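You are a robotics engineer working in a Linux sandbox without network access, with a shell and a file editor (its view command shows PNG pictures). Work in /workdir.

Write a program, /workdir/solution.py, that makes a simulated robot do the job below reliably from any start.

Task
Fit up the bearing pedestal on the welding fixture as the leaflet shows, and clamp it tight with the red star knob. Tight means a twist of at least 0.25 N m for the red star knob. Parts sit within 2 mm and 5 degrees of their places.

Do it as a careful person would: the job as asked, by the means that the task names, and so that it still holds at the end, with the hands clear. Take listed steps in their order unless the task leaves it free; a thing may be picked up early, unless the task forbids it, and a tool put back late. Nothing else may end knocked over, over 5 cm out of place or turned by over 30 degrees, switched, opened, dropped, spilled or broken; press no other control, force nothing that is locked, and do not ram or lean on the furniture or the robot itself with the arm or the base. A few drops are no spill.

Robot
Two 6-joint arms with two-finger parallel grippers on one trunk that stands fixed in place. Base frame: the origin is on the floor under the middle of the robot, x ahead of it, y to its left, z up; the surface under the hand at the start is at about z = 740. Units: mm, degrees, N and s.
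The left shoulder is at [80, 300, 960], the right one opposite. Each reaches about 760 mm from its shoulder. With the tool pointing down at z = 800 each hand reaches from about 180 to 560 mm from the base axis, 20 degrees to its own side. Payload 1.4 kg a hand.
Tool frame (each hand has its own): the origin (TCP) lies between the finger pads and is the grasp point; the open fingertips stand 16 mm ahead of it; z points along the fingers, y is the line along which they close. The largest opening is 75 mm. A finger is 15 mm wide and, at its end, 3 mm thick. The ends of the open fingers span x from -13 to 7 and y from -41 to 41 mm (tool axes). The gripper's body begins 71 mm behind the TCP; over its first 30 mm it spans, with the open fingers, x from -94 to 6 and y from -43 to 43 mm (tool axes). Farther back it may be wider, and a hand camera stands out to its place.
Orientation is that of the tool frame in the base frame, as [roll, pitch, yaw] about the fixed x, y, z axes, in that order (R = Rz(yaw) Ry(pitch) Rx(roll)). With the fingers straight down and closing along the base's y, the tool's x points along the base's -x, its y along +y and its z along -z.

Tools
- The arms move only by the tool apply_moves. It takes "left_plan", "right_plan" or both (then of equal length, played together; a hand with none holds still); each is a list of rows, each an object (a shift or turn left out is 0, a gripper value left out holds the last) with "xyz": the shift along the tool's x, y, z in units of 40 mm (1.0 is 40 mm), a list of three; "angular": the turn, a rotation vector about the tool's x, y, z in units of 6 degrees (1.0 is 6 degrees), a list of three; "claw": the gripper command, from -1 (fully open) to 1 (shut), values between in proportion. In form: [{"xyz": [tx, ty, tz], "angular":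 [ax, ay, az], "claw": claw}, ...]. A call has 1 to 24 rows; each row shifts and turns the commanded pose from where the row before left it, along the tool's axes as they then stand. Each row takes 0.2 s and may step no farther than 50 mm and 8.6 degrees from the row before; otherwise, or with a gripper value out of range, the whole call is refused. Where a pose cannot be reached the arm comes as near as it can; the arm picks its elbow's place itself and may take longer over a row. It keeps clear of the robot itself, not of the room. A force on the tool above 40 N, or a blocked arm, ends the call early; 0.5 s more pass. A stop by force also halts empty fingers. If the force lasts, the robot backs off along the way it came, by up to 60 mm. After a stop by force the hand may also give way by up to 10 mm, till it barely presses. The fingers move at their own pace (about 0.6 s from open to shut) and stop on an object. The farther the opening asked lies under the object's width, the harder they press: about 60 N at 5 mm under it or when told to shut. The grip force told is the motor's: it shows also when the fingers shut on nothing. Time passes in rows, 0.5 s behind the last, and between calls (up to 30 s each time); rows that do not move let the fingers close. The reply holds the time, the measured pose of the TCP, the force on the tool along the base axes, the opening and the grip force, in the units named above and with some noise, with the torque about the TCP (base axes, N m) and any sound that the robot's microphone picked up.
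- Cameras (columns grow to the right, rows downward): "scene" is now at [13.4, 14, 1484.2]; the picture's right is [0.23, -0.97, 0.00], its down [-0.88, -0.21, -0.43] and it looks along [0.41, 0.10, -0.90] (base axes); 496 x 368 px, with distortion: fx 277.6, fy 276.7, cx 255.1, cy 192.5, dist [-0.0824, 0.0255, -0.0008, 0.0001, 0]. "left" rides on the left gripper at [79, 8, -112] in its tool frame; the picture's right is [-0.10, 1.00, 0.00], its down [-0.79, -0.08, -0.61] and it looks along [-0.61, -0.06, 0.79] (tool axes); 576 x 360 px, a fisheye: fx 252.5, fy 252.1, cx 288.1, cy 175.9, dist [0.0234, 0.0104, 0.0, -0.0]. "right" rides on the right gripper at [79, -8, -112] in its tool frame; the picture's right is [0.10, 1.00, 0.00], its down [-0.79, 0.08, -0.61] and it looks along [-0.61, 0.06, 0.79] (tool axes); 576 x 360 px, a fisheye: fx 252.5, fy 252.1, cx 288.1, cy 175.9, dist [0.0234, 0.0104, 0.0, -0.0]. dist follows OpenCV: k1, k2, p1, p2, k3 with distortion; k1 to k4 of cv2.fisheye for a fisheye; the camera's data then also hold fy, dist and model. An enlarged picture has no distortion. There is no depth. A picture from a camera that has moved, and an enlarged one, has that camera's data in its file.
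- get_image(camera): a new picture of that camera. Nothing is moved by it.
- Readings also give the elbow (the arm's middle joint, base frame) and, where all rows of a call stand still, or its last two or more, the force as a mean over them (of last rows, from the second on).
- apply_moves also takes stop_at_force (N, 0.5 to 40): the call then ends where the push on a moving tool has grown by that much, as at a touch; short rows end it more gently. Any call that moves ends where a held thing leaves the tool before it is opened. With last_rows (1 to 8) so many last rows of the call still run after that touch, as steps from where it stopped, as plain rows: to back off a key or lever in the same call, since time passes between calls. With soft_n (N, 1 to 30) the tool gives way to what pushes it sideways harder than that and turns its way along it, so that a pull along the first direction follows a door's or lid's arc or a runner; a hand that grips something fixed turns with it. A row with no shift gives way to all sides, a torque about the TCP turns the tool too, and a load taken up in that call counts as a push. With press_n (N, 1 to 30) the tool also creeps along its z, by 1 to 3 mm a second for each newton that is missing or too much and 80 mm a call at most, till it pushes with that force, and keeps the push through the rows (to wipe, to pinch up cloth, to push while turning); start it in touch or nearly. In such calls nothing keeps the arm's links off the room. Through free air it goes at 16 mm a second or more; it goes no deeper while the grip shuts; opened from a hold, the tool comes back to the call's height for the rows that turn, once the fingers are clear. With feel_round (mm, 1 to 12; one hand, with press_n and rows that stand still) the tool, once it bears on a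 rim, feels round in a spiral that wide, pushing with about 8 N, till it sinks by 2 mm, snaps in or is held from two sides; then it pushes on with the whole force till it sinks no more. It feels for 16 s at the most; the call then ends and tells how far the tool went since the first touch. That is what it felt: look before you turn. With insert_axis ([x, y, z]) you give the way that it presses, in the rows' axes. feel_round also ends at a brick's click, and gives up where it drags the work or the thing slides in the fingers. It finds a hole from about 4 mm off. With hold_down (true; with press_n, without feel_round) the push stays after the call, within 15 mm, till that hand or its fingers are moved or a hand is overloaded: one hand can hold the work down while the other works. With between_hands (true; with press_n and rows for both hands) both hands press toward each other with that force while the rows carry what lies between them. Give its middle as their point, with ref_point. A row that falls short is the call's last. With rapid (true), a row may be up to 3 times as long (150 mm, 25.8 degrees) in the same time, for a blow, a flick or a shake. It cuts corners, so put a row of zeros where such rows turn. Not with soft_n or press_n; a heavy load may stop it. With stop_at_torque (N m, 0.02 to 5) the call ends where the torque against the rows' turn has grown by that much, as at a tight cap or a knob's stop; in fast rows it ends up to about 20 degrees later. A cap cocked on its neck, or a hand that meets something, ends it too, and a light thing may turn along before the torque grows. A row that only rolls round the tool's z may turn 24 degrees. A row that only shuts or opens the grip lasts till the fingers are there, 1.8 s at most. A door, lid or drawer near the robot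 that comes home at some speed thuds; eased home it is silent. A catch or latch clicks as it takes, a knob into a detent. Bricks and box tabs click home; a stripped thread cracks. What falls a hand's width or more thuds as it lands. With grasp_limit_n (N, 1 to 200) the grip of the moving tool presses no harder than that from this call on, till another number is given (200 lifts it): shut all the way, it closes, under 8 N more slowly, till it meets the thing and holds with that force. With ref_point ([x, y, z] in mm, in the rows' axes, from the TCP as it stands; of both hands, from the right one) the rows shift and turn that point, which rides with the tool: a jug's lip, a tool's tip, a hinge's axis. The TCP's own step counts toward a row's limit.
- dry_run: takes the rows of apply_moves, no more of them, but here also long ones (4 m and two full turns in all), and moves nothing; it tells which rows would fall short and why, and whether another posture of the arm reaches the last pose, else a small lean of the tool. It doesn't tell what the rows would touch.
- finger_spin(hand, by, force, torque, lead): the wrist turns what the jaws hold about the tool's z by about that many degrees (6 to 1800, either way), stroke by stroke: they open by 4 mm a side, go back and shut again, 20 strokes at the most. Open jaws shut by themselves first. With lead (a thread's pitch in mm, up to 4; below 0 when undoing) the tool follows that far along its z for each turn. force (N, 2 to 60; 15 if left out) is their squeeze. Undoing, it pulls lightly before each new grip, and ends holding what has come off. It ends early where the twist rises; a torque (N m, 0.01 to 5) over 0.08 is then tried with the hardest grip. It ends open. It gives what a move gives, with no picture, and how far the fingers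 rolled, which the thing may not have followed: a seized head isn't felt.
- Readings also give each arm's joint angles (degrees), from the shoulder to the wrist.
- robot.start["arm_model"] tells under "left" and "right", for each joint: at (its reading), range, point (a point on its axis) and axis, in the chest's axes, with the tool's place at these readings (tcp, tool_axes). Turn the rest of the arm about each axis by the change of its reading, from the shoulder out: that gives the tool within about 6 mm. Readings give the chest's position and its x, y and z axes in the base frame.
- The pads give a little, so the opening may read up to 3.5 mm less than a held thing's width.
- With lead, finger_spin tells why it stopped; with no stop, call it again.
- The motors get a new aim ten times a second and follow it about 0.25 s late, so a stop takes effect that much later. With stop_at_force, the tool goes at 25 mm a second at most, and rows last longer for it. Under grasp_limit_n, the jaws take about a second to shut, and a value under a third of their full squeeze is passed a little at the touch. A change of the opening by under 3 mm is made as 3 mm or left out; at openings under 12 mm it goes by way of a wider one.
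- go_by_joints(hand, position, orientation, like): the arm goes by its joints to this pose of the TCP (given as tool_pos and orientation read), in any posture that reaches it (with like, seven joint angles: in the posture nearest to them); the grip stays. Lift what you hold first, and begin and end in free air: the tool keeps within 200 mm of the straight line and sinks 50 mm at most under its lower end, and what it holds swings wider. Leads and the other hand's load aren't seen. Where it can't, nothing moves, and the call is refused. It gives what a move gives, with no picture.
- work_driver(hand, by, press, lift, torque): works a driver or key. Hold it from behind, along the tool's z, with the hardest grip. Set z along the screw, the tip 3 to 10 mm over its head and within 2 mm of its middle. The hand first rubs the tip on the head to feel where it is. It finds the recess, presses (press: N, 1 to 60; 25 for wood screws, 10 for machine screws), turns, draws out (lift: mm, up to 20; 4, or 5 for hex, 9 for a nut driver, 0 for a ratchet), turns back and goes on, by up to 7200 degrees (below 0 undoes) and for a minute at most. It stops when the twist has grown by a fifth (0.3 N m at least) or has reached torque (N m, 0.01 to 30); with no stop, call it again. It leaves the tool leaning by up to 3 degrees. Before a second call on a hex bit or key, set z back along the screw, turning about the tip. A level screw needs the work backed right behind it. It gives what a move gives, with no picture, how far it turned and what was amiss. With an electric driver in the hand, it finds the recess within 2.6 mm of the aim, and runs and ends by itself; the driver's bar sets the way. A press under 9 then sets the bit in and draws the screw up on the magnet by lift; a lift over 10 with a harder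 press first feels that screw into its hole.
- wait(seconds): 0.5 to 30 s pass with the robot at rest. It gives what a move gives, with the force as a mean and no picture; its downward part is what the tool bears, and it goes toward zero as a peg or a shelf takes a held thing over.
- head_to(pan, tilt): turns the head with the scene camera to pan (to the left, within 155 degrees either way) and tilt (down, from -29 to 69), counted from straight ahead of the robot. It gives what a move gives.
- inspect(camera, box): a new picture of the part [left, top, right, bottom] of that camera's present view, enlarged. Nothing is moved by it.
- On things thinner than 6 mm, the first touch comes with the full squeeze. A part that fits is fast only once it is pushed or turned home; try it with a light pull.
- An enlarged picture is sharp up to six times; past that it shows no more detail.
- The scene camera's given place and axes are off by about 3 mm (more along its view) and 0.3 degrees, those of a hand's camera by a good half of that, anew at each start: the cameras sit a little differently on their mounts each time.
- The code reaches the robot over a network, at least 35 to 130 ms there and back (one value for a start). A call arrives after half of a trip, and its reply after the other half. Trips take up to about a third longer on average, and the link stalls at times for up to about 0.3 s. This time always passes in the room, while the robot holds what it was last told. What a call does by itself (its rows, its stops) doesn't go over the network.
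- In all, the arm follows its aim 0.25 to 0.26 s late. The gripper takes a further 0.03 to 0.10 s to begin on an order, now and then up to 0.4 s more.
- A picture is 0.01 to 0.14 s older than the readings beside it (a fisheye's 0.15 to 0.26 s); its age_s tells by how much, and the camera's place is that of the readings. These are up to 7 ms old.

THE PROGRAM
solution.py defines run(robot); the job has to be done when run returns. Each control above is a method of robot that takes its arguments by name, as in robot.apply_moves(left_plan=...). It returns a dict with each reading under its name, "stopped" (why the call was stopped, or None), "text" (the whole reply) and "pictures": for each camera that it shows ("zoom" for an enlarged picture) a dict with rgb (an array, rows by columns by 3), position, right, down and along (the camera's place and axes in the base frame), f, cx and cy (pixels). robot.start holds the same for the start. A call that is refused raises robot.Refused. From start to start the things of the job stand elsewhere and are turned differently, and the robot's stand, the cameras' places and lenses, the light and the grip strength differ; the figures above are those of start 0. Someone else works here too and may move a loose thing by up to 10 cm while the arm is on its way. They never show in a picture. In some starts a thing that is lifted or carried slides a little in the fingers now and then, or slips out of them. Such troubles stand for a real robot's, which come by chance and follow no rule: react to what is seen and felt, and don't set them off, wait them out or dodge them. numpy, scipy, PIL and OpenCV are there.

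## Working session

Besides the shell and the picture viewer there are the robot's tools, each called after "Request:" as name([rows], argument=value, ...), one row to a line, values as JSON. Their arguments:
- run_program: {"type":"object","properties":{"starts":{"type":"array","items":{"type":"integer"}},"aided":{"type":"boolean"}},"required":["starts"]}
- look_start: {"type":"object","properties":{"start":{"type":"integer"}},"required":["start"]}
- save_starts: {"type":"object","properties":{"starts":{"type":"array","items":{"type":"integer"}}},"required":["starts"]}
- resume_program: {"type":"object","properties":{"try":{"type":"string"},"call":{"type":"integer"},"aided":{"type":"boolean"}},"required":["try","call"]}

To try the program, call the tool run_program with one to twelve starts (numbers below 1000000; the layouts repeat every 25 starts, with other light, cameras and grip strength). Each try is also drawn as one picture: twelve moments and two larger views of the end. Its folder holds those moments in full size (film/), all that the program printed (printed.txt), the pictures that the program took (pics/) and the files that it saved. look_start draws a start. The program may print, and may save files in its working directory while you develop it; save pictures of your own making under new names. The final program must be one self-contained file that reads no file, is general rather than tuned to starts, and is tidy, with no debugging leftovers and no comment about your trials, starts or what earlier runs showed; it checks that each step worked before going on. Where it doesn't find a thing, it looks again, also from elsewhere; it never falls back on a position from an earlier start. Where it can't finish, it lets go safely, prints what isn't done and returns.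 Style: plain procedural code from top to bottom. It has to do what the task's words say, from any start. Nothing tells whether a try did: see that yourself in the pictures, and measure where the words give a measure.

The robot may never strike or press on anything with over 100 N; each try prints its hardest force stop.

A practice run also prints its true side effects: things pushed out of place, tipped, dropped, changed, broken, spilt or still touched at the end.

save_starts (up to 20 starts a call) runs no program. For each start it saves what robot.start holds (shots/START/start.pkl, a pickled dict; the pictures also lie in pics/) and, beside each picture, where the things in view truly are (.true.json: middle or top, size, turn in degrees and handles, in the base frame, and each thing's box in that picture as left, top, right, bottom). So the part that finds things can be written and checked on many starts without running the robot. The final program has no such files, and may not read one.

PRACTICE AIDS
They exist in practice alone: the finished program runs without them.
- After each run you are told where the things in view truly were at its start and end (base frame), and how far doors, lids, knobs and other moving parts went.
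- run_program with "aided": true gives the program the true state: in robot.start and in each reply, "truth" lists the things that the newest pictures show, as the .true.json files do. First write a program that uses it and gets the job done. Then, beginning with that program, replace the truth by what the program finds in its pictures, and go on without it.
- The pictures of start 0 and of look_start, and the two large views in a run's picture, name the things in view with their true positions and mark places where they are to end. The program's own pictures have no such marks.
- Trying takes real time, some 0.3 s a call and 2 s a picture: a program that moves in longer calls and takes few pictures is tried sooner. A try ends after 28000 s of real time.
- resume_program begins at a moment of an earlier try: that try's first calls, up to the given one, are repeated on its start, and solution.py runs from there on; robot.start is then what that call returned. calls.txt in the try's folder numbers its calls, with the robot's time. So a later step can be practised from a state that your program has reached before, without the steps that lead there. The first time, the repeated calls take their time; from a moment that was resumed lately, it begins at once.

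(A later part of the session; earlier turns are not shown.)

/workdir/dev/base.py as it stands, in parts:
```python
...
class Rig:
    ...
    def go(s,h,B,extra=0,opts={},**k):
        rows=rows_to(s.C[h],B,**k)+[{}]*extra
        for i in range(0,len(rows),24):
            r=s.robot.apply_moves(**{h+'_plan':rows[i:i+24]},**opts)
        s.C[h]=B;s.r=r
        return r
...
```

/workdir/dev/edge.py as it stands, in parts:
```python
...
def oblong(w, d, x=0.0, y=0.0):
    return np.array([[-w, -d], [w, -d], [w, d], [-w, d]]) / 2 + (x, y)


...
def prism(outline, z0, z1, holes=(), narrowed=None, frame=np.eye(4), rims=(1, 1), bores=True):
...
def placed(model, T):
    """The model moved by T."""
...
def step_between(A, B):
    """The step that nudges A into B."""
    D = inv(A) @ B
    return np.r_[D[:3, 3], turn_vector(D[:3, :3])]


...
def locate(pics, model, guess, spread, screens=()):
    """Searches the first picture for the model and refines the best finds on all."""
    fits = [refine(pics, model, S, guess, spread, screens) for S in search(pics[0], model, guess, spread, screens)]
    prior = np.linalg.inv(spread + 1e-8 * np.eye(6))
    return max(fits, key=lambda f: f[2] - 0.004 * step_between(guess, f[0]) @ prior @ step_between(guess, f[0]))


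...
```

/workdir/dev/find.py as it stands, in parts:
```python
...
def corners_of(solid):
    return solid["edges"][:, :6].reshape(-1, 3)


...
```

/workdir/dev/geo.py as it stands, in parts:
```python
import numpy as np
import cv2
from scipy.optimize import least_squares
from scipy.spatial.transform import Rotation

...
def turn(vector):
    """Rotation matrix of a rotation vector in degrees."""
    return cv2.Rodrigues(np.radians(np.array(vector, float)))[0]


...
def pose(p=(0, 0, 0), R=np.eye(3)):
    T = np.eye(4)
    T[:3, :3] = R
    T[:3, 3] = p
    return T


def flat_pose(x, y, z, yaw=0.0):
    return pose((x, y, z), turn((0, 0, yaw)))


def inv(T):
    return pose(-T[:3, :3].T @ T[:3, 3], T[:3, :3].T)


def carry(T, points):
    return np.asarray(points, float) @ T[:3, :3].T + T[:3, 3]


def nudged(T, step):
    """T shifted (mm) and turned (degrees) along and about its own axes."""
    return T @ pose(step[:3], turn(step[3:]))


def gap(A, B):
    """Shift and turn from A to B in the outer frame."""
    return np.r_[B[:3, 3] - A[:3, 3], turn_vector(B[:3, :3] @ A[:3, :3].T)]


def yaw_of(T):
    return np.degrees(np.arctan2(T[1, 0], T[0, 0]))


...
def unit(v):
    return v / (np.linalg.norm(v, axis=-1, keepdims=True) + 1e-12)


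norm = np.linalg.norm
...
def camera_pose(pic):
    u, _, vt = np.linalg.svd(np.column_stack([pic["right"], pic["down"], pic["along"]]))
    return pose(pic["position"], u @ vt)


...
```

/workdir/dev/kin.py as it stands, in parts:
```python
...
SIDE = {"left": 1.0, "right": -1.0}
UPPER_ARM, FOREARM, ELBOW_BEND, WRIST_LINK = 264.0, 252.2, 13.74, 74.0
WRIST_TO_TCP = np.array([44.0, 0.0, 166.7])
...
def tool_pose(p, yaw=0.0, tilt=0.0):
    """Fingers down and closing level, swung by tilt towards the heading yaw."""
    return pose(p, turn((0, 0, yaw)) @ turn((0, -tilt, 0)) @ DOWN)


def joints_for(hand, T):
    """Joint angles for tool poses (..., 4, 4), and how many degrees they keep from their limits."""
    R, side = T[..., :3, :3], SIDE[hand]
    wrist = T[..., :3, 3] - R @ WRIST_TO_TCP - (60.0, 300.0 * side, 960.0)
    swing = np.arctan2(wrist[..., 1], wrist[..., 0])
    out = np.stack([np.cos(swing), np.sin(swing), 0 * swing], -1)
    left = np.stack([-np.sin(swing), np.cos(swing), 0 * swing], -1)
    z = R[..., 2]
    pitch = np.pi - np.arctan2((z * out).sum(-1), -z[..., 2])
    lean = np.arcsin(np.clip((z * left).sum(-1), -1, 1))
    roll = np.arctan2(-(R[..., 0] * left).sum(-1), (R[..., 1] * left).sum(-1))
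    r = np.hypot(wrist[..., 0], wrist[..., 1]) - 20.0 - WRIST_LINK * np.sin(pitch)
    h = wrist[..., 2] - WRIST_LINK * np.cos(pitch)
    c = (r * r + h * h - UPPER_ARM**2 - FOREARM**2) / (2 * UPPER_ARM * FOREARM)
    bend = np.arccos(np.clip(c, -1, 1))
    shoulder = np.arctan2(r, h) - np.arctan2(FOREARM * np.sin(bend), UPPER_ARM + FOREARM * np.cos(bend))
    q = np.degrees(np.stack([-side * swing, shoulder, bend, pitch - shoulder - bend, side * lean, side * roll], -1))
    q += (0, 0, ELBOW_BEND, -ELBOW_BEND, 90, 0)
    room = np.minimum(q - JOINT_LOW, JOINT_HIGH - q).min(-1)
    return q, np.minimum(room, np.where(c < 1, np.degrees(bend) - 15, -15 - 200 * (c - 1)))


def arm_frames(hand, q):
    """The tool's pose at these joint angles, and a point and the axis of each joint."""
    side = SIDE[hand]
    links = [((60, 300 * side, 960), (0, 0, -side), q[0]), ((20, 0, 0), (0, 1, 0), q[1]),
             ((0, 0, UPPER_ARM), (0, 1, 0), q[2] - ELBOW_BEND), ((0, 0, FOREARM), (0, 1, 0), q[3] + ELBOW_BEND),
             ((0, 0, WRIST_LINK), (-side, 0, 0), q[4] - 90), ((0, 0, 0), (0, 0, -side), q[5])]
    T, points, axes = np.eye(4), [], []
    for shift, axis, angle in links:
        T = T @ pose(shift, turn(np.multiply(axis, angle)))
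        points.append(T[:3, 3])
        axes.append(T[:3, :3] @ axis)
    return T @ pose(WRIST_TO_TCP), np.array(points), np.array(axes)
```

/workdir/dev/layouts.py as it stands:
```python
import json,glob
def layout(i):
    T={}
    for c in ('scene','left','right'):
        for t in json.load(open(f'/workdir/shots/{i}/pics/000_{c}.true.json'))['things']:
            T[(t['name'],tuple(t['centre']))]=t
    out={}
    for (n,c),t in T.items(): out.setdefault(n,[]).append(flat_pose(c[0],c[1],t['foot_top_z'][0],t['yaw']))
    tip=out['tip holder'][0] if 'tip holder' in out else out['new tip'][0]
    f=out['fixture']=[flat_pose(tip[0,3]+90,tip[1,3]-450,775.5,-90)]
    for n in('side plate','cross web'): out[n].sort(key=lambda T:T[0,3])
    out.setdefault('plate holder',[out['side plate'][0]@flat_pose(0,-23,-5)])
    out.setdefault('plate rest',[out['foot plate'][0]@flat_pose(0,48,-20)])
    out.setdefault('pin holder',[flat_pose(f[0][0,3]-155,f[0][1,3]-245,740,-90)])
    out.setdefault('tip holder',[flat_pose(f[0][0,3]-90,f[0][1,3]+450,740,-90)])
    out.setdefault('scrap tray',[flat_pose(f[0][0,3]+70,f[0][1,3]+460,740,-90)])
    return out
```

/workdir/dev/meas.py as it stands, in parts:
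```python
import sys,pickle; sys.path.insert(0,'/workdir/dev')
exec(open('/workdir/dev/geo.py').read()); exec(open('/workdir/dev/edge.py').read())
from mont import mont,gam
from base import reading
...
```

View /tmp/a.png

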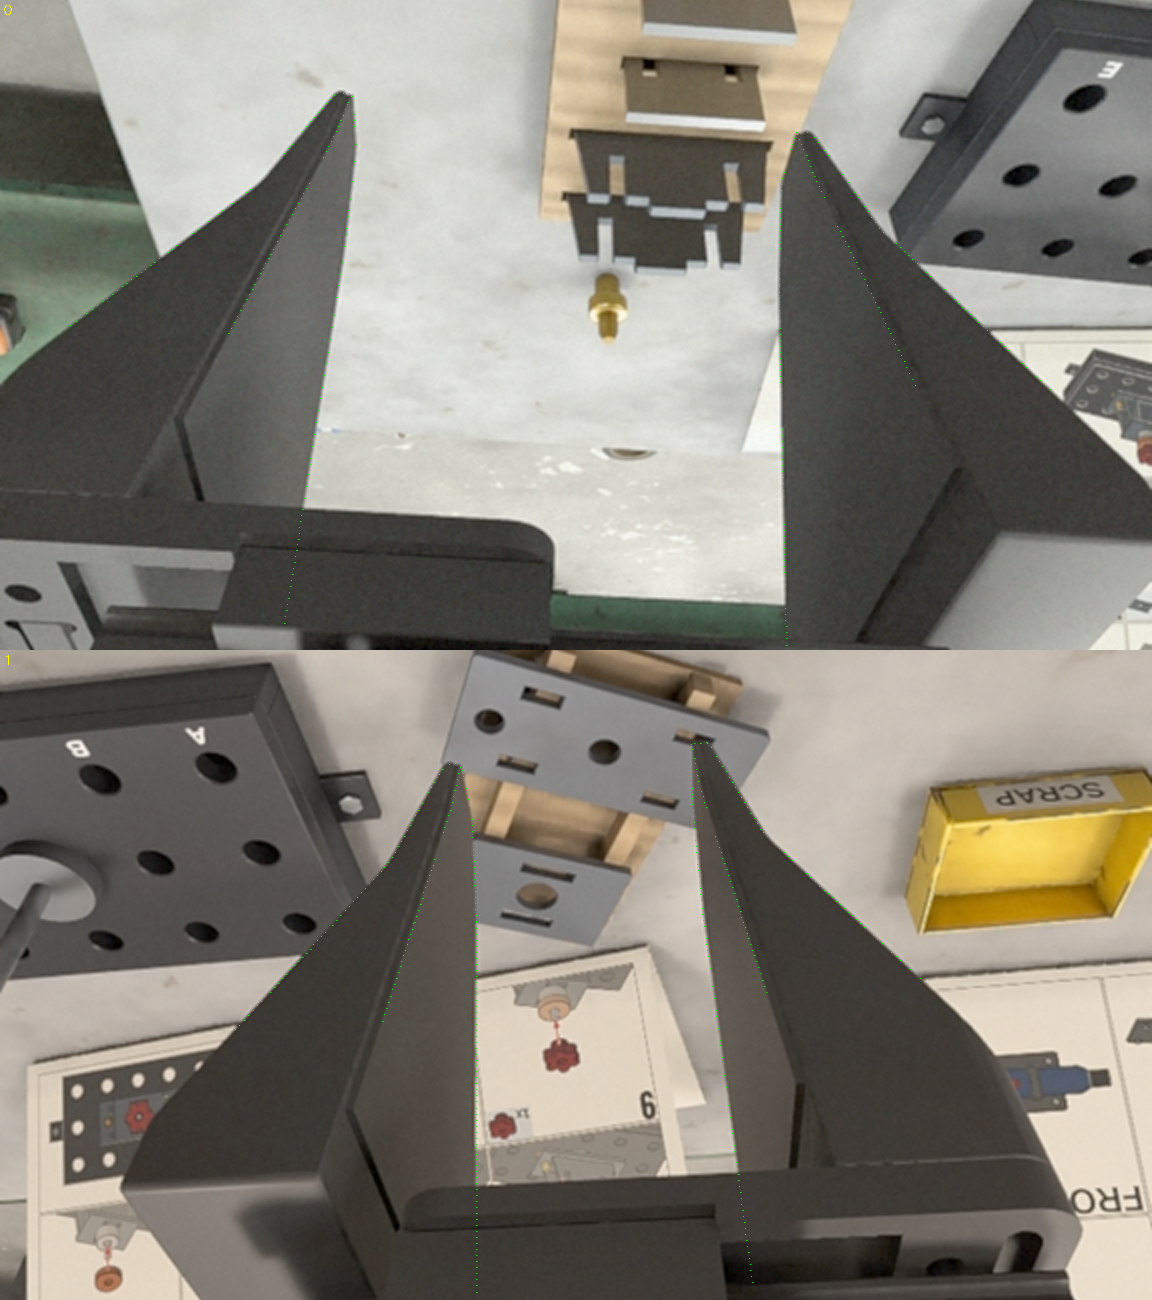

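```bash
cd /workdir; export OMP_NUM_THREADS=1; python3 - <<'E'
s=open('dev/kin.py').read()
s=s.replace('''def joints_for(hand, T):
    """Joint angles for tool poses (..., 4, 4), and how many degrees they keep from their limits."""''','''def joints_for(hand, T, offsets=0.0):
    """Joint readings for tool poses (..., 4, 4), and how many degrees they keep from their limits."""''')
s=s.replace('''    q += (0, 0, ELBOW_BEND, -ELBOW_BEND, 90, 0)
''','''    q += np.subtract((0, 0, ELBOW_BEND, -ELBOW_BEND, 90, 0), offsets)
''')
s=s[:s.index('def arm_frames')]+'''def tool_at(hand, q):
    """The tool's pose at these joint angles."""
    side = SIDE[hand]
    links = [((60, 300 * side, 960), (0, 0, -side), q[0]), ((20, 0, 0), (0, 1, 0), q[1]),
             ((0, 0, UPPER_ARM), (0, 1, 0), q[2] - ELBOW_BEND), ((0, 0, FOREARM), (0, 1, 0), q[3] + ELBOW_BEND),
             ((0, 0, WRIST_LINK), (-side, 0, 0), q[4] - 90), ((0, 0, 0), (0, 0, -side), q[5])]
    T = np.eye(4)
    for shift, axis, angle in links:
        T = T @ pose(shift, turn(np.multiply(axis, angle)))
    return T @ pose(WRIST_TO_TCP)


# ---------------------------------------------------------------- the gripper, in the tool's frame

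# Sections of a finger from its tip back: z, the span in x, and the span in y outside the opening.
FINGER = np.array([[16, -4.2, 6.1, 0.0, 2.7], [12, -7.7, 6.4, 0.0, 3.3], [2, -16.5, 6.6, 0.0, 5.0],
                   [-10, -27.8, 6.4, 0.8, 7.2], [-25, -40.9, 6.8, 1.6, 12.9], [-42, -56.1, 6.9, 2.6, 20.0],
                   [-56, -92.0, 8.0, 3.0, 25.0]])
# Boxes round the carriage, the body, the camera's stalk, the camera and the wrist: x, y and z spans.
HAND_BOXES = [((-96, 11), (-63, 63), (-87, -56)), ((-75, -13), (-31, 31), (-150, -87)),
              ((-13, 70), (-14, 14), (-126, -110)), ((69, 97), (-22, 22), (-131, -102)),
              ((-135, 0), (-50, 50), (-240, -150))]
CARRIAGE = [prism(oblong(103, 124, -42.5), -85, -58)]


def fingers(opening):
    solids = []
    for side in (1, -1):
        cuts = [np.column_stack([[x0, x1, x1, x0], side * (opening / 2 + np.array([y0, y0, y1, y1]))])[::side]
                for _, x0, x1, y0, y1 in FINGER]
        solids += [prism(cuts[k + 1], FINGER[k + 1, 0], FINGER[k, 0], narrowed=cuts[k], rims=(0, k == 0))
                   for k in range(len(cuts) - 1)]
    return solids


def finger_section(z):
    return [np.interp(-z, -FINGER[:, 0], column) for column in FINGER.T[1:]]


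@functools.cache
def hand_points(opening):
    """Points all over the gripper, for testing what it would touch."""
    points = []
    for z in np.arange(16, -57, -4):
        x0, x1, y0, y1 = finger_section(z)
        points += [(x, side * (opening / 2 + y), z)
                   for x in np.linspace(x0, x1, int((x1 - x0) / 8) + 3) for y in (y0, y1) for side in (1, -1)]
    for box, spacing in zip(HAND_BOXES, (10, 12, 10, 10, 25)):
        axes = [np.linspace(a, b, int((b - a) / spacing) + 2) for a, b in box]
        block = np.stack(np.meshgrid(*axes), -1).reshape(-1, 3)
        points += list(block[((block == block.min(0)) | (block == block.max(0)))[:, [0, 2]].any(1)])
    return np.array(points, np.float32)
'''
open('dev/kin.py','w').write(s)
s=open('dev/geo.py').read()
s=s.replace('''import numpy as np
import cv2
from scipy.optimize import least_squares
''','''import functools

import cv2
import numpy as np
''')
s=s.replace('''def gap(A''','''def raised(T, height):
    return pose((0, 0, height)) @ T


def gap(A''')
open('dev/geo.py','w').write(s)
s=open('dev/meas.py').read()
s=s.replace("from mont","from scipy.optimize import least_squares\nfrom mont")
open('dev/meas.py','w').write(s)
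E
cat > dev/track.py <<'E'
# ---------------------------------------------------------------- keeping track
# One Kalman filter holds where the things are and how each arm's readings err: the set of its
# base, the offsets of its joints, and a small rest that changes as it moves. The fixture, as
# the scene camera first shows it, defines the frame.

BASE_DOUBT = [9, 7, 5, 0.7, 0.7, 0.9]
JOINT_DOUBT = [0.8, 0.8, 1.0, 2.5, 2.5, 3.0]
REST_DOUBT = np.array([0.8, 0.8, 0.8, 0.2, 0.2, 0.2])
FIT_DOUBT = np.diag([0.12, 0.12, 0.12, 0.08, 0.08, 0.08]) ** 2
SLOT = {hand: slice(18 * k, 18 * k + 18) for k, hand in enumerate(SIDE)}
SLOT.update({name: slice(36 + 6 * k, 42 + 6 * k) for k, name in enumerate(THINGS)})

arms = {}
where = {}
doubt = np.zeros((36 + 6 * len(THINGS),) * 2)


def set_doubt(name, spread):
    doubt[SLOT[name]] = doubt[:, SLOT[name]] = 0
    doubt[SLOT[name], SLOT[name]] = spread


def believe(name, T, spread):
    """Notes a thing's pose: in the tool's frame while a hand holds it."""
    where[name] = T
    keep = np.r_[np.ones(5), PERIOD[name] > 0]
    set_doubt(name, spread * np.outer(keep, keep))


def reading_in(reply, hand):
    return pose(reply[hand + "_tool_pos"], Rotation.from_euler("xyz", reply[hand + "_orientation"], degrees=True).as_matrix())


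def begin_tracking(start):
    where.clear()
    for hand in SIDE:
        reading = reading_in(start, hand)
        mount = inv(reading) @ camera_pose(start["pictures"][hand])
        arms[hand] = dict(joints=joints_for(hand, reading)[0], error=np.zeros(18), mount=mount,
                          lens=start["pictures"][hand], holds=None, parked=False)
        set_doubt(hand, np.diag(np.r_[BASE_DOUBT, JOINT_DOUBT, REST_DOUBT]) ** 2)
    take_in(start)


def take_in(reply):
    for hand, arm in arms.items():
        q = joints_for(hand, reading_in(reply, hand))[0]
        kept = np.exp(-norm(q - arm["joints"]) / 40 - 0.03)
        rest = slice(SLOT[hand].stop - 6, SLOT[hand].stop)
        arm["error"][12:] *= kept
        doubt[rest] *= kept
        doubt[:, rest] *= kept
        doubt[rest, rest] += np.diag((1 - kept**2) * REST_DOUBT**2)
        arm.update(joints=q, opening=reply[hand + "_opening"],
                   force=np.array(reply.get(hand + "_mean force", reply[hand + "_ft_force"])))


def base_error(hand, error):
    shoulder = pose((60, 300 * SIDE[hand], 960))
    return nudged(shoulder, error[:6]) @ inv(shoulder)


def true_tool(hand, q=None, error=None):
    """Where the tool truly is at these joint readings; by default at the present ones."""
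    q = arms[hand]["joints"] if q is None else q
    error = arms[hand]["error"] if error is None else error
    return nudged(base_error(hand, error) @ tool_at(hand, q + error[6:12]), error[12:])


def joints_to_reach(hand, T):
    """Joint readings that truly bring the tool to these poses, and their room to the limits."""
    error = arms[hand]["error"]
    return joints_for(hand, inv(base_error(hand, error)) @ T @ inv(nudged(np.eye(4), error[12:])), error[6:12])


def true_camera(hand, error=None):
    return true_tool(hand, error=error) @ arms[hand]["mount"]


def place_of(name):
    for hand, arm in arms.items():
        if arm["holds"] == name:
            return true_tool(hand) @ where[name]
    return where[name]


def solids_except(*names):
    return [solid for name in where if name not in names for solid in placed(MODEL[name], place_of(name))]


def observe(hand, name, pics):
    """Fits a thing in a hand camera's pictures and updates the filter. Tells the share of its edges found."""
    arm, eye = arms[hand], true_camera(hand)
    guess = inv(eye) @ place_of(name)
    H = np.zeros((6, len(doubt)))
    H[:, SLOT[name]] = np.eye(6)
    if arm["holds"] != name:
        H[:, SLOT[hand]] = np.transpose([100 * step_between(guess, inv(true_camera(hand, arm["error"] + d)) @ where[name])
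                                         for d in 0.01 * np.eye(18)])
    spread = H @ doubt @ H.T + FIT_DOUBT
    screens = placed(solids_except(name), inv(eye)) + placed(fingers(arm["opening"]) + CARRIAGE, inv(arm["mount"]))
    seen_as, info, share = locate(pics, MODEL[name], guess, spread, screens)
    if share > 0.5:
        gain = doubt @ H.T @ np.linalg.inv(spread)
        change = gain @ step_between(guess, seen_as)
        doubt[:] -= gain @ (spread - np.linalg.inv(np.linalg.inv(spread) + info)) @ gain.T
        for other in arms:
            arms[other]["error"] += change[SLOT[other]]
        for other in where:
            where[other] = nudged(where[other], change[SLOT[other]])
    return share
E
cat > dev/plan.py <<'E'
# ---------------------------------------------------------------- planning

MAP_CORNER, MAP_SIZE = np.array([-200.0, -1000.0]), (1200, 2000)
LIFT = 45.0


def height_map(*left_out):
    """The height of everything that stands on the bench, in cells of one millimetre."""
    heights = np.full(MAP_SIZE, TABLE, np.float32)
    held = [arm["holds"] for arm in arms.values()]
    solids = solids_except(*left_out, *held) + (placed(FITTINGS, where["fixture"]) if "fixture" in where else [])
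    for P in sorted(map(corners_of, solids), key=lambda P: P[:, 2].max()):
        cells = np.round(P[:, :2] - MAP_CORNER).astype(np.int32)
        cv2.fillConvexPoly(heights, cv2.convexHull(cells[:, ::-1].copy()), float(P[:, 2].max()))
    return heights


def widened(heights, margin):
    return cv2.dilate(heights, cv2.getStructuringElement(cv2.MORPH_ELLIPSE, (2 * margin + 1, 2 * margin + 1)))


def headroom(heights, poses, points):
    """For each tool pose, how far the lowest of its points keeps above the map."""
    P = points @ poses[:, :3, :3].transpose(0, 2, 1).astype(np.float32) + poses[:, None, :3, 3].astype(np.float32)
    i, j = ((P[..., k] - MAP_CORNER[k] + 0.5).astype(int).clip(0, MAP_SIZE[k] - 1) for k in (0, 1))
    return (P[..., 2] - heights[i, j]).min(1)


def grips(x, y, heading, width, height, tips, tilts, cost=0.0, plays=(8, 3)):
    """Ways to pinch a part at (x, y, height) with the fingertips reaching down to tips, one for each tilt."""
    z = np.arange(16, -25, -0.5)
    x0, x1 = finger_section(z)[:2]
    outline = np.column_stack([np.r_[x0, x1, np.linspace(x0[0], x1[0], 20)], np.zeros(2 * len(z) + 20), np.r_[z, z, [16] * 20]])
    found = []
    for tilt in tilts:
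        swung = carry(tool_pose((0, 0, 0), 0, tilt), outline)
        lift = tips - swung[:, 2].min()
        band = swung[np.abs(swung[:, 2] + lift - height) < 0.6, 0]
        tool = flat_pose(x, y, 0, heading) @ tool_pose((-(band.min() + band.max()) / 2, 0, lift), 0, tilt)
        found += [dict(tool=tool, width=width, opening=min(width + 2 * play, 75),
                       cost=cost + ((tilt - 10) / 25) ** 2 + 0.7 * k) for k, play in enumerate(plays)]
    return found


FORWARD, ANY_TILT = range(0, 51, 5), range(-30, 51, 5)
PIN_GRIPS = grips(0, 0, 0, 24, 23, 18.5, FORWARD)
SIDE_PLATE_GRIPS = grips(0, 0, 90, 47, 48, 42, range(0, 46, 5), plays=(1.5,))
WEB_GRIPS = grips(0, 0, 0, 6, 42, 35, range(-10, 46, 5), plays=(3.5,))
GRIPS = {
    "first pin": PIN_GRIPS, "second pin": PIN_GRIPS,
    "foot plate": [g for x in (-56, -48, -17, -10, 0, 10, 17, 48, 56) for tips, cost in ((-6, 0), (1, 2))
                   for g in grips(x, 0, 0, 58, 3.5, tips, ANY_TILT, cost + abs(x) / 25, (7,))],
    "first side plate": SIDE_PLATE_GRIPS, "second side plate": SIDE_PLATE_GRIPS,
    "first web": WEB_GRIPS, "second web": WEB_GRIPS,
    "top plate": [g for x in (-10, 0, 10) for tips, cost in ((-6, 0), (1, 2))
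                  for g in grips(x, 0, 0, 58, 3.5, tips, ANY_TILT, cost + abs(x) / 25, (7,))],
    "boss": grips(0, 0, 0, 34, 15, 7.5, FORWARD),
    "pad": grips(0, 0, 0, 40, 6.5, 2, FORWARD),
    "knob": grips(0, 0, 0, 42, 19.5, 7, FORWARD),
}
# Grips with one finger in the middle hole, only for fetching a plate nearer.
FETCHING_GRIPS = {"top plate": grips(24, 0, 90, 32, 3.5, 1, FORWARD, 2, (3,))}
# How far above its seat a part starts to go in.
ENTRY = {"first pin": 16.6, "second pin": 16.6, "foot plate": STUD_TOP - 10, "first side plate": 5.5,
         "second side plate": 5.5, "first web": 48, "second web": 48, "top plate": STUD_TOP - 64,
         "boss": STUD_TOP - 64.7, "pad": STUD_TOP - 85.7, "knob": STUD_TOP - 95.7}


def alike(name):
    """The turns that leave a part looking the same."""
    return np.array([flat_pose(0, 0, 0, yaw) for yaw in np.arange(0, 360, PERIOD[name] or 10)])


def access(hand, part_poses, options, rise, maps):
    """The cost of each grip on the part in each of its poses: infinite where the hand cannot get there."""
    tools = part_poses[:, None] @ np.array([g["tool"] for g in options])
    room = np.minimum(joints_to_reach(hand, tools)[1], joints_to_reach(hand, raised(tools, rise))[1])
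    cost = np.where(room > 2, 12 / (np.abs(room) + 2), np.inf)
    openings = np.array([g["opening"] for g in options])
    for opening in set(openings):
        k = np.isfinite(cost) & (openings == opening)
        if k.any():
            tight, wide = (headroom(heights, tools[k], hand_points(opening)) for heights in maps)
            cost[k] += np.where(tight > 0.4, 1.5 * (wide < 0.4), np.inf)
    return cost


def best_transfer(name, source, target, rise, options, maps, hands=tuple(SIDE)):
    """The cheapest way for one hand to take a part from source to target without letting go."""
    best = dict(cost=np.inf)
    turns = alike(name)
    for hand in hands:
        take = access(hand, source @ turns, options, LIFT, maps)
        put = access(hand, target @ turns, options, rise, maps)
        total = take.min(0) + put.min(0) + [g["cost"] for g in options]
        k = total.argmin()
        if total[k] < best["cost"]:
            best = dict(options[k], cost=total[k], hand=hand, take=turns[take[:, k].argmin()],
                        target=target @ turns[put[:, k].argmin()])
    return best


def free_spots(heights, radius):
    """Places on the bare table, well within reach, that have room for a part of that radius."""
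    room = cv2.distanceTransform((heights <= TABLE).astype(np.uint8), cv2.DIST_L2, 5)
    return [(x, y) for x in range(260, 561, 30) for y in range(-300, 301, 30)
            if room[int(x - MAP_CORNER[0]), int(y - MAP_CORNER[1])] > radius + 15]


def plan_transfer(name):
    """How to take a part to its seat, or else to a place on the table from where that can be done."""
    heights = height_map(name)
    maps = widened(heights, 1), widened(heights, 6)
    seat, rise = where["fixture"] @ SEATS[name], ENTRY[name] + 15
    best = dict(best_transfer(name, where[name], seat, rise, GRIPS[name], maps), direct=True)
    if np.isfinite(best["cost"]):
        return best
    options = GRIPS[name] + FETCHING_GRIPS.get(name, [])
    radius = max(norm(corners_of(solid)[:, :2], axis=1).max() for solid in MODEL[name])
    stops = np.array([flat_pose(x, y, TABLE, yaw) for x, y in free_spots(heights, radius)
                      for yaw in np.arange(0, PERIOD[name] or 1, 20)])
    turns = alike(name)
    legs = []
    for end, height, choice in ((where[name], LIFT, options), (seat, rise, GRIPS[name])):
        costs = np.full(len(stops), np.inf)
        for hand in SIDE:
            fixed = access(hand, end @ turns, choice, height, maps).min(0) + [g["cost"] for g in choice]
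            usable = [k for k in np.argsort(fixed) if np.isfinite(fixed[k]) and choice[k]["tips"] > 0][:6]
            if usable:
                free = access(hand, (stops[:, None] @ turns).reshape(-1, 4, 4), [choice[k] for k in usable], LIFT, maps)
                costs = np.minimum(costs, (free + fixed[usable]).reshape(len(stops), -1).min(1))
        legs.append(costs)
    stop = stops[np.argmin(legs[0] + legs[1])]
    plan = best_transfer(name, where[name], stop, LIFT, options, maps)
    return dict(plan, cost=np.min(legs[0] + legs[1]), direct=False)
E
sed -i 's/found += \[dict(tool=tool, width=width,/found += [dict(tool=tool, width=width, tips=tips,/' dev/plan.py
cat > dev/lib.py <<'E'
exec(open('/workdir/dev/meas.py').read()); exec(open('/workdir/dev/layouts.py').read())
for _f in 'models kin find track plan'.split(): exec(open(f'/workdir/dev/{_f}.py').read())
TN={'fixture':('fixture',0),'rack':('plate holder',0),'rest':('plate rest',0),'pin holder':('pin holder',0),'tip holder':('tip holder',0),'tray':('scrap tray',0),'knob':('red star knob',0),'pad':('copper clamp pad',0),'first pin':('locating pin',0),'second pin':('locating pin',1),'boss':('turned boss',0),'foot plate':('foot plate',0),'top plate':('top plate',0),'first side plate':('side plate',1),'second side plate':('side plate',0),'first web':('cross web',1),'second web':('cross web',0)}
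def setup(i):
    begin_tracking(pickle.load(open(f'/workdir/shots/{i}/start.pkl','rb')));lay=layout(i)
    for n,(k,j) in TN.items():
        if k in lay and j<len(lay[k]): where[n]=lay[k][j]
    arms['right']['error'][:12]=[-14,0,0,0,0,-.5,0,0,0,-2.6,-2.7,-4]
    arms['left']['error'][:12]=[4,0,-5,0,-1,0,0,0,0,.9,.5,0]
def describe(T):
    z=T[:3,2];y=T[:3,1];h=np.degrees(np.arctan2(-y[0],y[1]));t=np.degrees(np.arctan2(z[0]*np.cos(np.radians(h))+z[1]*np.sin(np.radians(h)),-z[2]));return round(h),round(t)
E
cat > /tmp/t.py <<'E'
exec(open('/workdir/dev/lib.py').read());import time
print(len(hand_points(40)))
for i in map(int,sys.argv[1:]):
    setup(i);out='';t0=time.time()
    for n in SEATS:
        if n not in where: out+=n+' ?; ';continue
        for k in range(2):
            p=plan_transfer(n)
            if not np.isfinite(p['cost']): out+=n+' FAIL; ';break
            out+=f"{''.join(w[0] for w in n.split()) if ' ' in n else n}:{p['hand'][0]}{describe(p['tool'])[1]}/{p['cost']:.0f}{'' if p['direct'] else '>>'} "
            if p['direct']: break
            where[n]=p['target']
        where[n]=where['fixture']@SEATS[n]
    print(i,where['fixture'][:2,3],round(time.time()-t0),out)
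E
python3 /tmp/t.py $(seq 0 9) > /tmp/o1 & python3 /tmp/t.py $(seq 10 19) >/tmp/o2; wait; cat /tmp/o1 /tmp/o2
```

```text
1496
0 [470.  40.] 1 fp:l5/1 sp:r30/1 fp:l20/3 fsp:r30/1 ssp:r25/1 first web FAIL; second web FAIL; tp:l20/1 boss:l20/1 pad:l20/1 knob:l20/1 
1 [470. -10.] 1 fp:l35/2 sp:r30/1 fp:l25/3 fsp:r25/1 ssp:r20/1 first web FAIL; second web FAIL; tp:l25/1 boss:l20/1 pad:l25/1 knob:l25/1 
2 [520. -10.] 2 fp:r45/3 sp:r30/1 fp:l50/4 fsp:r30/2 ssp:r25/1 first web FAIL; second web FAIL; tp:l40/2 boss:l30/1 pad:l30/2 knob FAIL; 
3 [470. -10.] 1 fp:r20/3 sp:r10/1 fp:l25/3 fsp:r25/1 ssp:r20/1 first web FAIL; second web FAIL; tp:l25/1 boss:l25/1 pad:r25/1 knob:l20/1 
4 [470. -60.] 2 fp:r15/1 sp:r30/1 fp:l25/3 fsp:r20/1 ssp:r20/1 first web FAIL; second web FAIL; tp:l35/2 boss:l30/1 pad FAIL; knob:r20/1 
5 [ 470. -260.] 1 fp:r10/1 sp:r10/1 fp:r10/3 fsp:r25/1 ssp:r20/1 first web FAIL; second web FAIL; tp:r20/1 boss:r30/1 pad:r25/1 knob:r20/1 
6 [570. -60.] 1 fp:l35/2 sp:r35/1 foot plate FAIL; fsp:r35/2 ssp:r30/1 first web FAIL; second web FAIL; top plate FAIL; boss:r35/2 pad:r35/2 knob:r35/2 
7 [520. -10.] 1 fp:l30/1 sp:r30/1 fp:l30/4 fsp:r35/2 ssp:r25/1 first web FAIL; second web FAIL; tp:l25/7>> tp:l40/4 boss:l30/1 pad:l30/1 knob:r30/1 
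8 [520.  40.] 1 fp:l30/1 sp:r30/1 fp:l-15/3 fsp:r40/2 ssp:r35/2 first web FAIL; second web FAIL; tp:l30/2 boss:l25/1 pad:l25/1 knob:l25/1 
9 [ 520. -110.] 1 fp:l35/1 sp:r40/2 fp:l45/6 fsp:r25/1 ssp:r20/1 first web FAIL; second web FAIL; tp:l35/8>> tp:r30/4 boss:r25/1 pad:r20/1 knob:r25/1 
1496
10 [520. -60.] 1 fp:l30/3 sp:r35/2 fp:r50/4 fsp:r25/1 ssp:r20/1 first web FAIL; second web FAIL; tp:l45/4 boss:r30/1 pad:r25/1 knob:r25/1 
11 [ 470. -110.] 1 fp:r20/6 sp:r10/1 fp:r25/3 fsp:r20/1 ssp:r20/1 first web FAIL; second web FAIL; tp:l40/4 boss:r20/1 pad:r25/1 knob:r15/1 
12 [ 470. -260.] 1 fp:r10/1 sp:r10/1 fp:r10/3 fsp:r25/1 ssp:r20/1 first web FAIL; second web FAIL; tp:r40/3 boss:r15/1 pad:r15/1 knob:r25/1 
13 [470.  40.] 1 first pin FAIL; sp:l40/2 fp:l10/3 fsp:r30/1 ssp:r25/1 first web FAIL; second web FAIL; tp:l20/1 boss:l20/1 pad:l20/1 knob:l20/1 
14 [470. -10.] 1 fp:l10/1 sp:r10/1 fp:l25/3 fsp:r25/1 ssp:r20/1 first web FAIL; second web FAIL; tp:l25/1 boss:l25/1 pad:l20/1 knob:l25/1 
15 [520. -60.] 1 fp:r45/3 sp:r30/1 fp:l50/4 fsp:r25/1 ssp:r20/1 first web FAIL; second web FAIL; tp:l45/4 boss:r25/1 pad:r25/1 knob:r25/1 
16 [470. -60.] 1 fp:r15/1 sp:r5/1 fp:l25/3 fsp:r25/1 ssp:r20/1 first web FAIL; second web FAIL; tp:l35/2 boss:r20/1 pad:r25/1 knob:r20/1 
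17 [ 520. -110.] 1 fp:r40/2 sp:r10/1 fp:l50/5 fsp:r35/2 ssp:r25/1 first web FAIL; second web FAIL; tp:l50/5 boss:l40/2 pad:r20/1 knob:r25/1 
18 [ 470. -110.] 1 fp:r15/1 sp:r10/1 fp:l30/4 fsp:r20/1 ssp:r15/1 first web FAIL; second web FAIL; tp:l45/3 boss:l35/2 pad:r15/1 knob:r20/1 
19 [ 470. -110.] 1 fp:r15/2 sp:r10/1 fp:r25/4 fsp:r20/1 ssp:r15/1 first web FAIL; second web FAIL; tp:l40/2 boss:r20/1 pad:r15/1 knob:r15/1 
```

```bash
cd /workdir; export OMP_NUM_THREADS=1; python3 - <<'E'
s=open('dev/plan.py').read()
a=s.index('    for P in sorted(map(corners_of');b=s.index('    return heights\n')
s=s[:a]+'''    for P in sorted((face for solid in solids for face in upper_faces(solid)), key=lambda P: P[:, 2].max()):
        cells = np.round(P[:, :2] - MAP_CORNER).astype(np.int32)
        cv2.fillConvexPoly(heights, cv2.convexHull(cells[:, ::-1].copy()), float(P[:, 2].max()))
'''+s[b:]
s=s.replace('def height_map(','''def upper_faces(solid):
    """The corners of a solid, or, where its outline stands on end, those of each face that looks up."""
    if abs(solid["into"][2, 2]) > 0.3:
        return [corners_of(solid)]
    e = solid["edges"]
    depth = solid["into"][2, :3] * (solid["hi"][2] - solid["lo"][2] + 0.3)
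    rims = e[(e[:, 8] > 0.05) & (np.abs(e[:, 9:12] @ unit(depth)) > 0.99)]
    return [np.array([a, b, a - inward, b - inward])
            for a, b, inward in zip(rims[:, :3], rims[:, 3:6], rims[:, 9:12] * norm(depth))]


def height_map(''')
open('dev/plan.py','w').write(s)
E
cat > /tmp/d.py <<'E'
exec(open('/workdir/dev/lib.py').read())
def dbg(i,name):
    setup(i)
    for n in SEATS:
        if n==name: break
        where[n]=where['fixture']@SEATS[n]
    H=height_map(name);maps=widened(H,1),widened(H,6);free=(H*0,H*0)
    print(i,name,where[name][:3,3],round(yaw_of(where[name])))
    for hand in SIDE:
        for lab,W,rise in(('take',where[name],LIFT),('put',where['fixture']@SEATS[name],ENTRY[name]+15)):
            o=GRIPS[name];r=[]
            for m in(free,maps):
                c=access(hand,W@alike(name),o,rise,m).min(0)
                r.append(sorted({describe(g['tool'])[1] for g,x in zip(o,c) if np.isfinite(x)}))
            print('  ',hand,lab,'reach',r[0][:1]+r[0][-1:],'clear',r[1])
for a in sys.argv[1:]:
    i,n=a.split(':');dbg(int(i),n)
E
python3 /tmp/d.py "0:first web" "2:knob" "4:pad" "13:first pin" "6:foot plate" "6:top plate"
```

```text
0 first web [ 443. -227.  745.] -86
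   left take reach [] clear []
   left put reach [5, 45] clear []
   right take reach [-10, 45] clear [-10, -5, 0, 5, 10, 15, 20, 25, 30, 35, 40, 45]
   right put reach [30, 45] clear []
2 knob [627. -83. 740.] 52
   left take reach [] clear []
   left put reach [25, 50] clear [25, 30, 35, 40, 45, 50]
   right take reach [40, 50] clear []
   right put reach [25, 50] clear [25, 30, 35, 40, 45, 50]
4 pad [568.   8. 740.] -159
   left take reach [25, 50] clear []
   left put reach [25, 50] clear [25, 30, 35, 40, 45, 50]
   right take reach [30, 50] clear []
   right put reach [0, 50] clear [0, 10, 15, 20, 25, 30, 35, 40, 45, 50]
13 first pin [559. -21. 740.] -107
   left take reach [30, 50] clear []
   left put reach [0, 50] clear [0, 5, 10, 15, 20, 30, 35, 40, 45, 50]
   right take reach [25, 50] clear []
   right put reach [25, 50] clear [45, 50]
6 foot plate [562. 246. 760.] -127
   left take reach [-30, 50] clear [-30, -25, -20, -15, -10, -5, 0, 5, 10, 15, 20, 25, 30, 35, 40, 45, 50]
   left put reach [] clear []
   right take reach [] clear []
   right put reach [] clear []
6 top plate [639. 188. 760.] -127
   left take reach [50, 50] clear []
   left put reach [] clear []
   right take reach [] clear []
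   right put reach [] clear []
```

```bash
cd /workdir; export OMP_NUM_THREADS=1; python3 - <<'E'
s=open('dev/plan.py').read()
a=s.index('def grips(');b=s.index('# How far above')
s=s[:a]+'''def grips(at, heading, width, tips, tilts, cost=0.0, plays=(8, 3), rolls=(0,)):
    """Ways to pinch a part at a point, with the fingertips reaching down to the height tips."""
    z = np.arange(16, -25, -0.5)
    x0, x1 = finger_section(z)[:2]
    outline = np.column_stack([np.r_[x0, x1, np.linspace(x0[0], x1[0], 20)], np.zeros(2 * len(z) + 20), np.r_[z, z, [16] * 20]])
    found = []
    for tilt in tilts:
        swung = carry(tool_pose((0, 0, 0), 0, tilt), outline)
        rise = swung[:, 2].min() + at[2] - tips
        band = swung[np.abs(swung[:, 2] - rise) < 0.6, 0]
        level = tool_pose((-(band.min() + band.max()) / 2, 0, -rise), 0, tilt)
        found += [dict(tool=flat_pose(*at, heading) @ pose(R=turn((roll, 0, 0))) @ level, width=width, tips=tips,
                       opening=min(width + 2 * play, 75), cost=cost + ((tilt - 10) / 25) ** 2 + 0.7 * k + abs(roll) / 2)
                  for k, play in enumerate(plays) for roll in rolls]
    return found


FORWARD, ANY_TILT = range(0, 51, 5), range(-30, 51, 5)
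PIN_GRIPS = grips((0, 0, 23), 0, 24, 18.5, FORWARD) + grips((0, 0, 34), 0, 12, 28, FORWARD, 2)
SIDE_PLATE_GRIPS = grips((0, 0, 48), 90, 47, 42, FORWARD, plays=(1.5,))
WEB_GRIPS = ([g for tips in (35, 38, 40) for g in grips((0, 0, tips / 2 + 24), 0, 6, tips, ANY_TILT, (tips - 35) / 4, (3.3,))]
             + grips((0, 0, 38), 90, 58, 26, ANY_TILT, 1, (6,)))


def plate_grips(offsets):
    return [g for x in offsets for tips, cost, rolls in ((-7, 0, (0, -6, 6)), (1, 2, (0,)))
            for g in grips((x, 0, 3.5), 0, 58, tips, ANY_TILT, cost + abs(x) / 25, (7,), rolls)]


GRIPS = {
    "first pin": PIN_GRIPS, "second pin": PIN_GRIPS, "foot plate": plate_grips((-56, -48, -17, -10, 0, 10, 17, 48, 56)),
    "first side plate": SIDE_PLATE_GRIPS, "second side plate": SIDE_PLATE_GRIPS,
    "first web": WEB_GRIPS, "second web": WEB_GRIPS, "top plate": plate_grips((-10, 0, 10)),
    "boss": grips((0, 0, 15), 0, 34, 7.5, FORWARD) + grips((0, 0, 18), 0, 34, 14, FORWARD, 2),
    "pad": grips((0, 0, 6.5), 0, 40, 2, FORWARD),
    "knob": grips((0, 0, 19.5), 0, 42, 7, FORWARD) + grips((0, 0, 22), 0, 42, 15, FORWARD, 2),
}
# Grips that are good enough to fetch a part out of a corner or from afar.
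FETCHING_GRIPS = {"top plate": grips((24, 0, 3.5), 90, 32, 1, FORWARD, 2, (3,)),
                  "pad": grips((6, 0, 7), 0, 40, 4, FORWARD, 2, (2,))}
'''+s[b:]
open('dev/plan.py','w').write(s)
E
python3 /tmp/t.py $(seq 0 9) > /tmp/o1 & python3 /tmp/t.py $(seq 10 19) >/tmp/o2; wait; cat /tmp/o1 /tmp/o2
```

```text
1496
0 [470.  40.] 1 fp:l5/1 sp:r30/1 fp:l20/3 fsp:r30/1 ssp:r25/1 fw:r35/3 sw:r30/2 tp:l20/1 boss:l20/1 pad:l20/1 knob:l20/1 
1 [470. -10.] 1 fp:l35/2 sp:r30/1 fp:l25/3 fsp:r25/1 ssp:r20/1 fw:r30/3 sw:r20/2 tp:l25/1 boss:l20/1 pad:l25/1 knob:l25/1 
2 [520. -10.] 1 fp:r45/3 sp:r30/1 fp:l50/4 fsp:r30/2 ssp:r25/1 fw:r35/3 sw:r30/3 tp:l40/2 boss:l30/1 pad:l30/2 knob FAIL; 
3 [470. -10.] 1 fp:r20/3 sp:r10/1 fp:l25/3 fsp:r25/1 ssp:r20/1 fw:r30/3 sw:r20/2 tp:l25/1 boss:l25/1 pad:r25/1 knob:l20/1 
4 [470. -60.] 2 fp:r15/1 sp:r30/1 fp:l25/3 fsp:r20/1 ssp:r20/1 fw:r20/2 sw:r20/2 tp:l35/2 boss:l30/1 pad:l30/6>> pad:r20/1 knob:r20/1 
5 [ 470. -260.] 1 fp:r10/1 sp:r10/1 fp:r10/3 fsp:r25/1 ssp:r20/1 fw:r15/2 sw:r10/2 tp:r20/1 boss:r30/1 pad:r25/1 knob:r20/1 
6 [570. -60.] 1 fp:l35/2 sp:r35/1 foot plate FAIL; fsp:r35/2 ssp:r30/1 fw:r35/4 sw:r30/3 top plate FAIL; boss:r35/2 pad:r35/2 knob:r35/2 
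7 [520. -10.] 1 fp:l30/1 sp:r30/1 fp:l30/4 fsp:r35/2 ssp:r25/1 fw:r35/3 sw:r30/3 tp:l25/7>> tp:l40/4 boss:l30/1 pad:l30/1 knob:r30/1 
8 [520.  40.] 1 fp:l30/1 sp:r30/1 fp:l-20/3 fsp:r40/2 ssp:r35/2 fw:r45/6 sw:r35/3 tp:l30/2 boss:l25/1 pad:l25/1 knob:l25/1 
9 [ 520. -110.] 1 fp:l35/1 sp:r35/2 fp:l45/6 fsp:r25/1 ssp:r20/1 fw:r30/3 sw:r25/2 tp:l35/8>> tp:r30/4 boss:r25/1 pad:r20/1 knob:r25/1 
1496
10 [520. -60.] 1 fp:l30/3 sp:r35/2 fp:r50/4 fsp:r25/1 ssp:r20/1 fw:r30/3 sw:r30/3 tp:l45/4 boss:r30/1 pad:r25/1 knob:r25/1 
11 [ 470. -110.] 1 fp:r40/4 sp:r10/1 fp:r25/3 fsp:r20/1 ssp:r20/1 fw:r20/2 sw:r15/2 tp:l40/4 boss:r20/1 pad:r25/1 knob:r15/1 
12 [ 470. -260.] 1 fp:r10/1 sp:r10/1 fp:r10/3 fsp:r25/1 ssp:r20/1 fw:r15/2 sw:r10/2 tp:r40/3 boss:r15/1 pad:r15/1 knob:r25/1 
13 [470.  40.] 1 fp:l40/4 sp:l40/2 fp:l10/3 fsp:r30/1 ssp:r25/1 fw:r35/3 sw:r30/2 tp:l20/1 boss:l20/1 pad:l20/1 knob:l20/1 
14 [470. -10.] 1 fp:l10/1 sp:r10/1 fp:l25/3 fsp:r25/1 ssp:r20/1 fw:r30/3 sw:r20/2 tp:l25/1 boss:l25/1 pad:l20/1 knob:l25/1 
15 [520. -60.] 1 fp:r45/3 sp:r30/1 fp:l50/4 fsp:r25/1 ssp:r20/1 fw:r30/3 sw:r30/3 tp:l45/5 boss:r25/1 pad:r25/1 knob:r25/1 
16 [470. -60.] 1 fp:r15/1 sp:r5/1 fp:l25/3 fsp:r25/1 ssp:r20/1 fw:r20/2 sw:r20/2 tp:l35/2 boss:r20/1 pad:r25/1 knob:r20/1 
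17 [ 520. -110.] 1 fp:r40/2 sp:r10/1 fp:l50/5 fsp:r35/2 ssp:r25/1 fw:r45/4 sw:r25/2 tp:l50/5 boss:l40/2 pad:r20/1 knob:r25/1 
18 [ 470. -110.] 1 fp:r15/1 sp:r10/1 fp:l30/4 fsp:r20/1 ssp:r15/1 fw:r20/2 sw:r15/2 tp:l45/3 boss:l35/2 pad:r15/1 knob:r20/1 
19 [ 470. -110.] 1 fp:r15/2 sp:r10/1 fp:r25/4 fsp:r20/1 ssp:r15/1 fw:r20/2 sw:r15/2 tp:l40/2 boss:r20/1 pad:r15/1 knob:r15/1 
```

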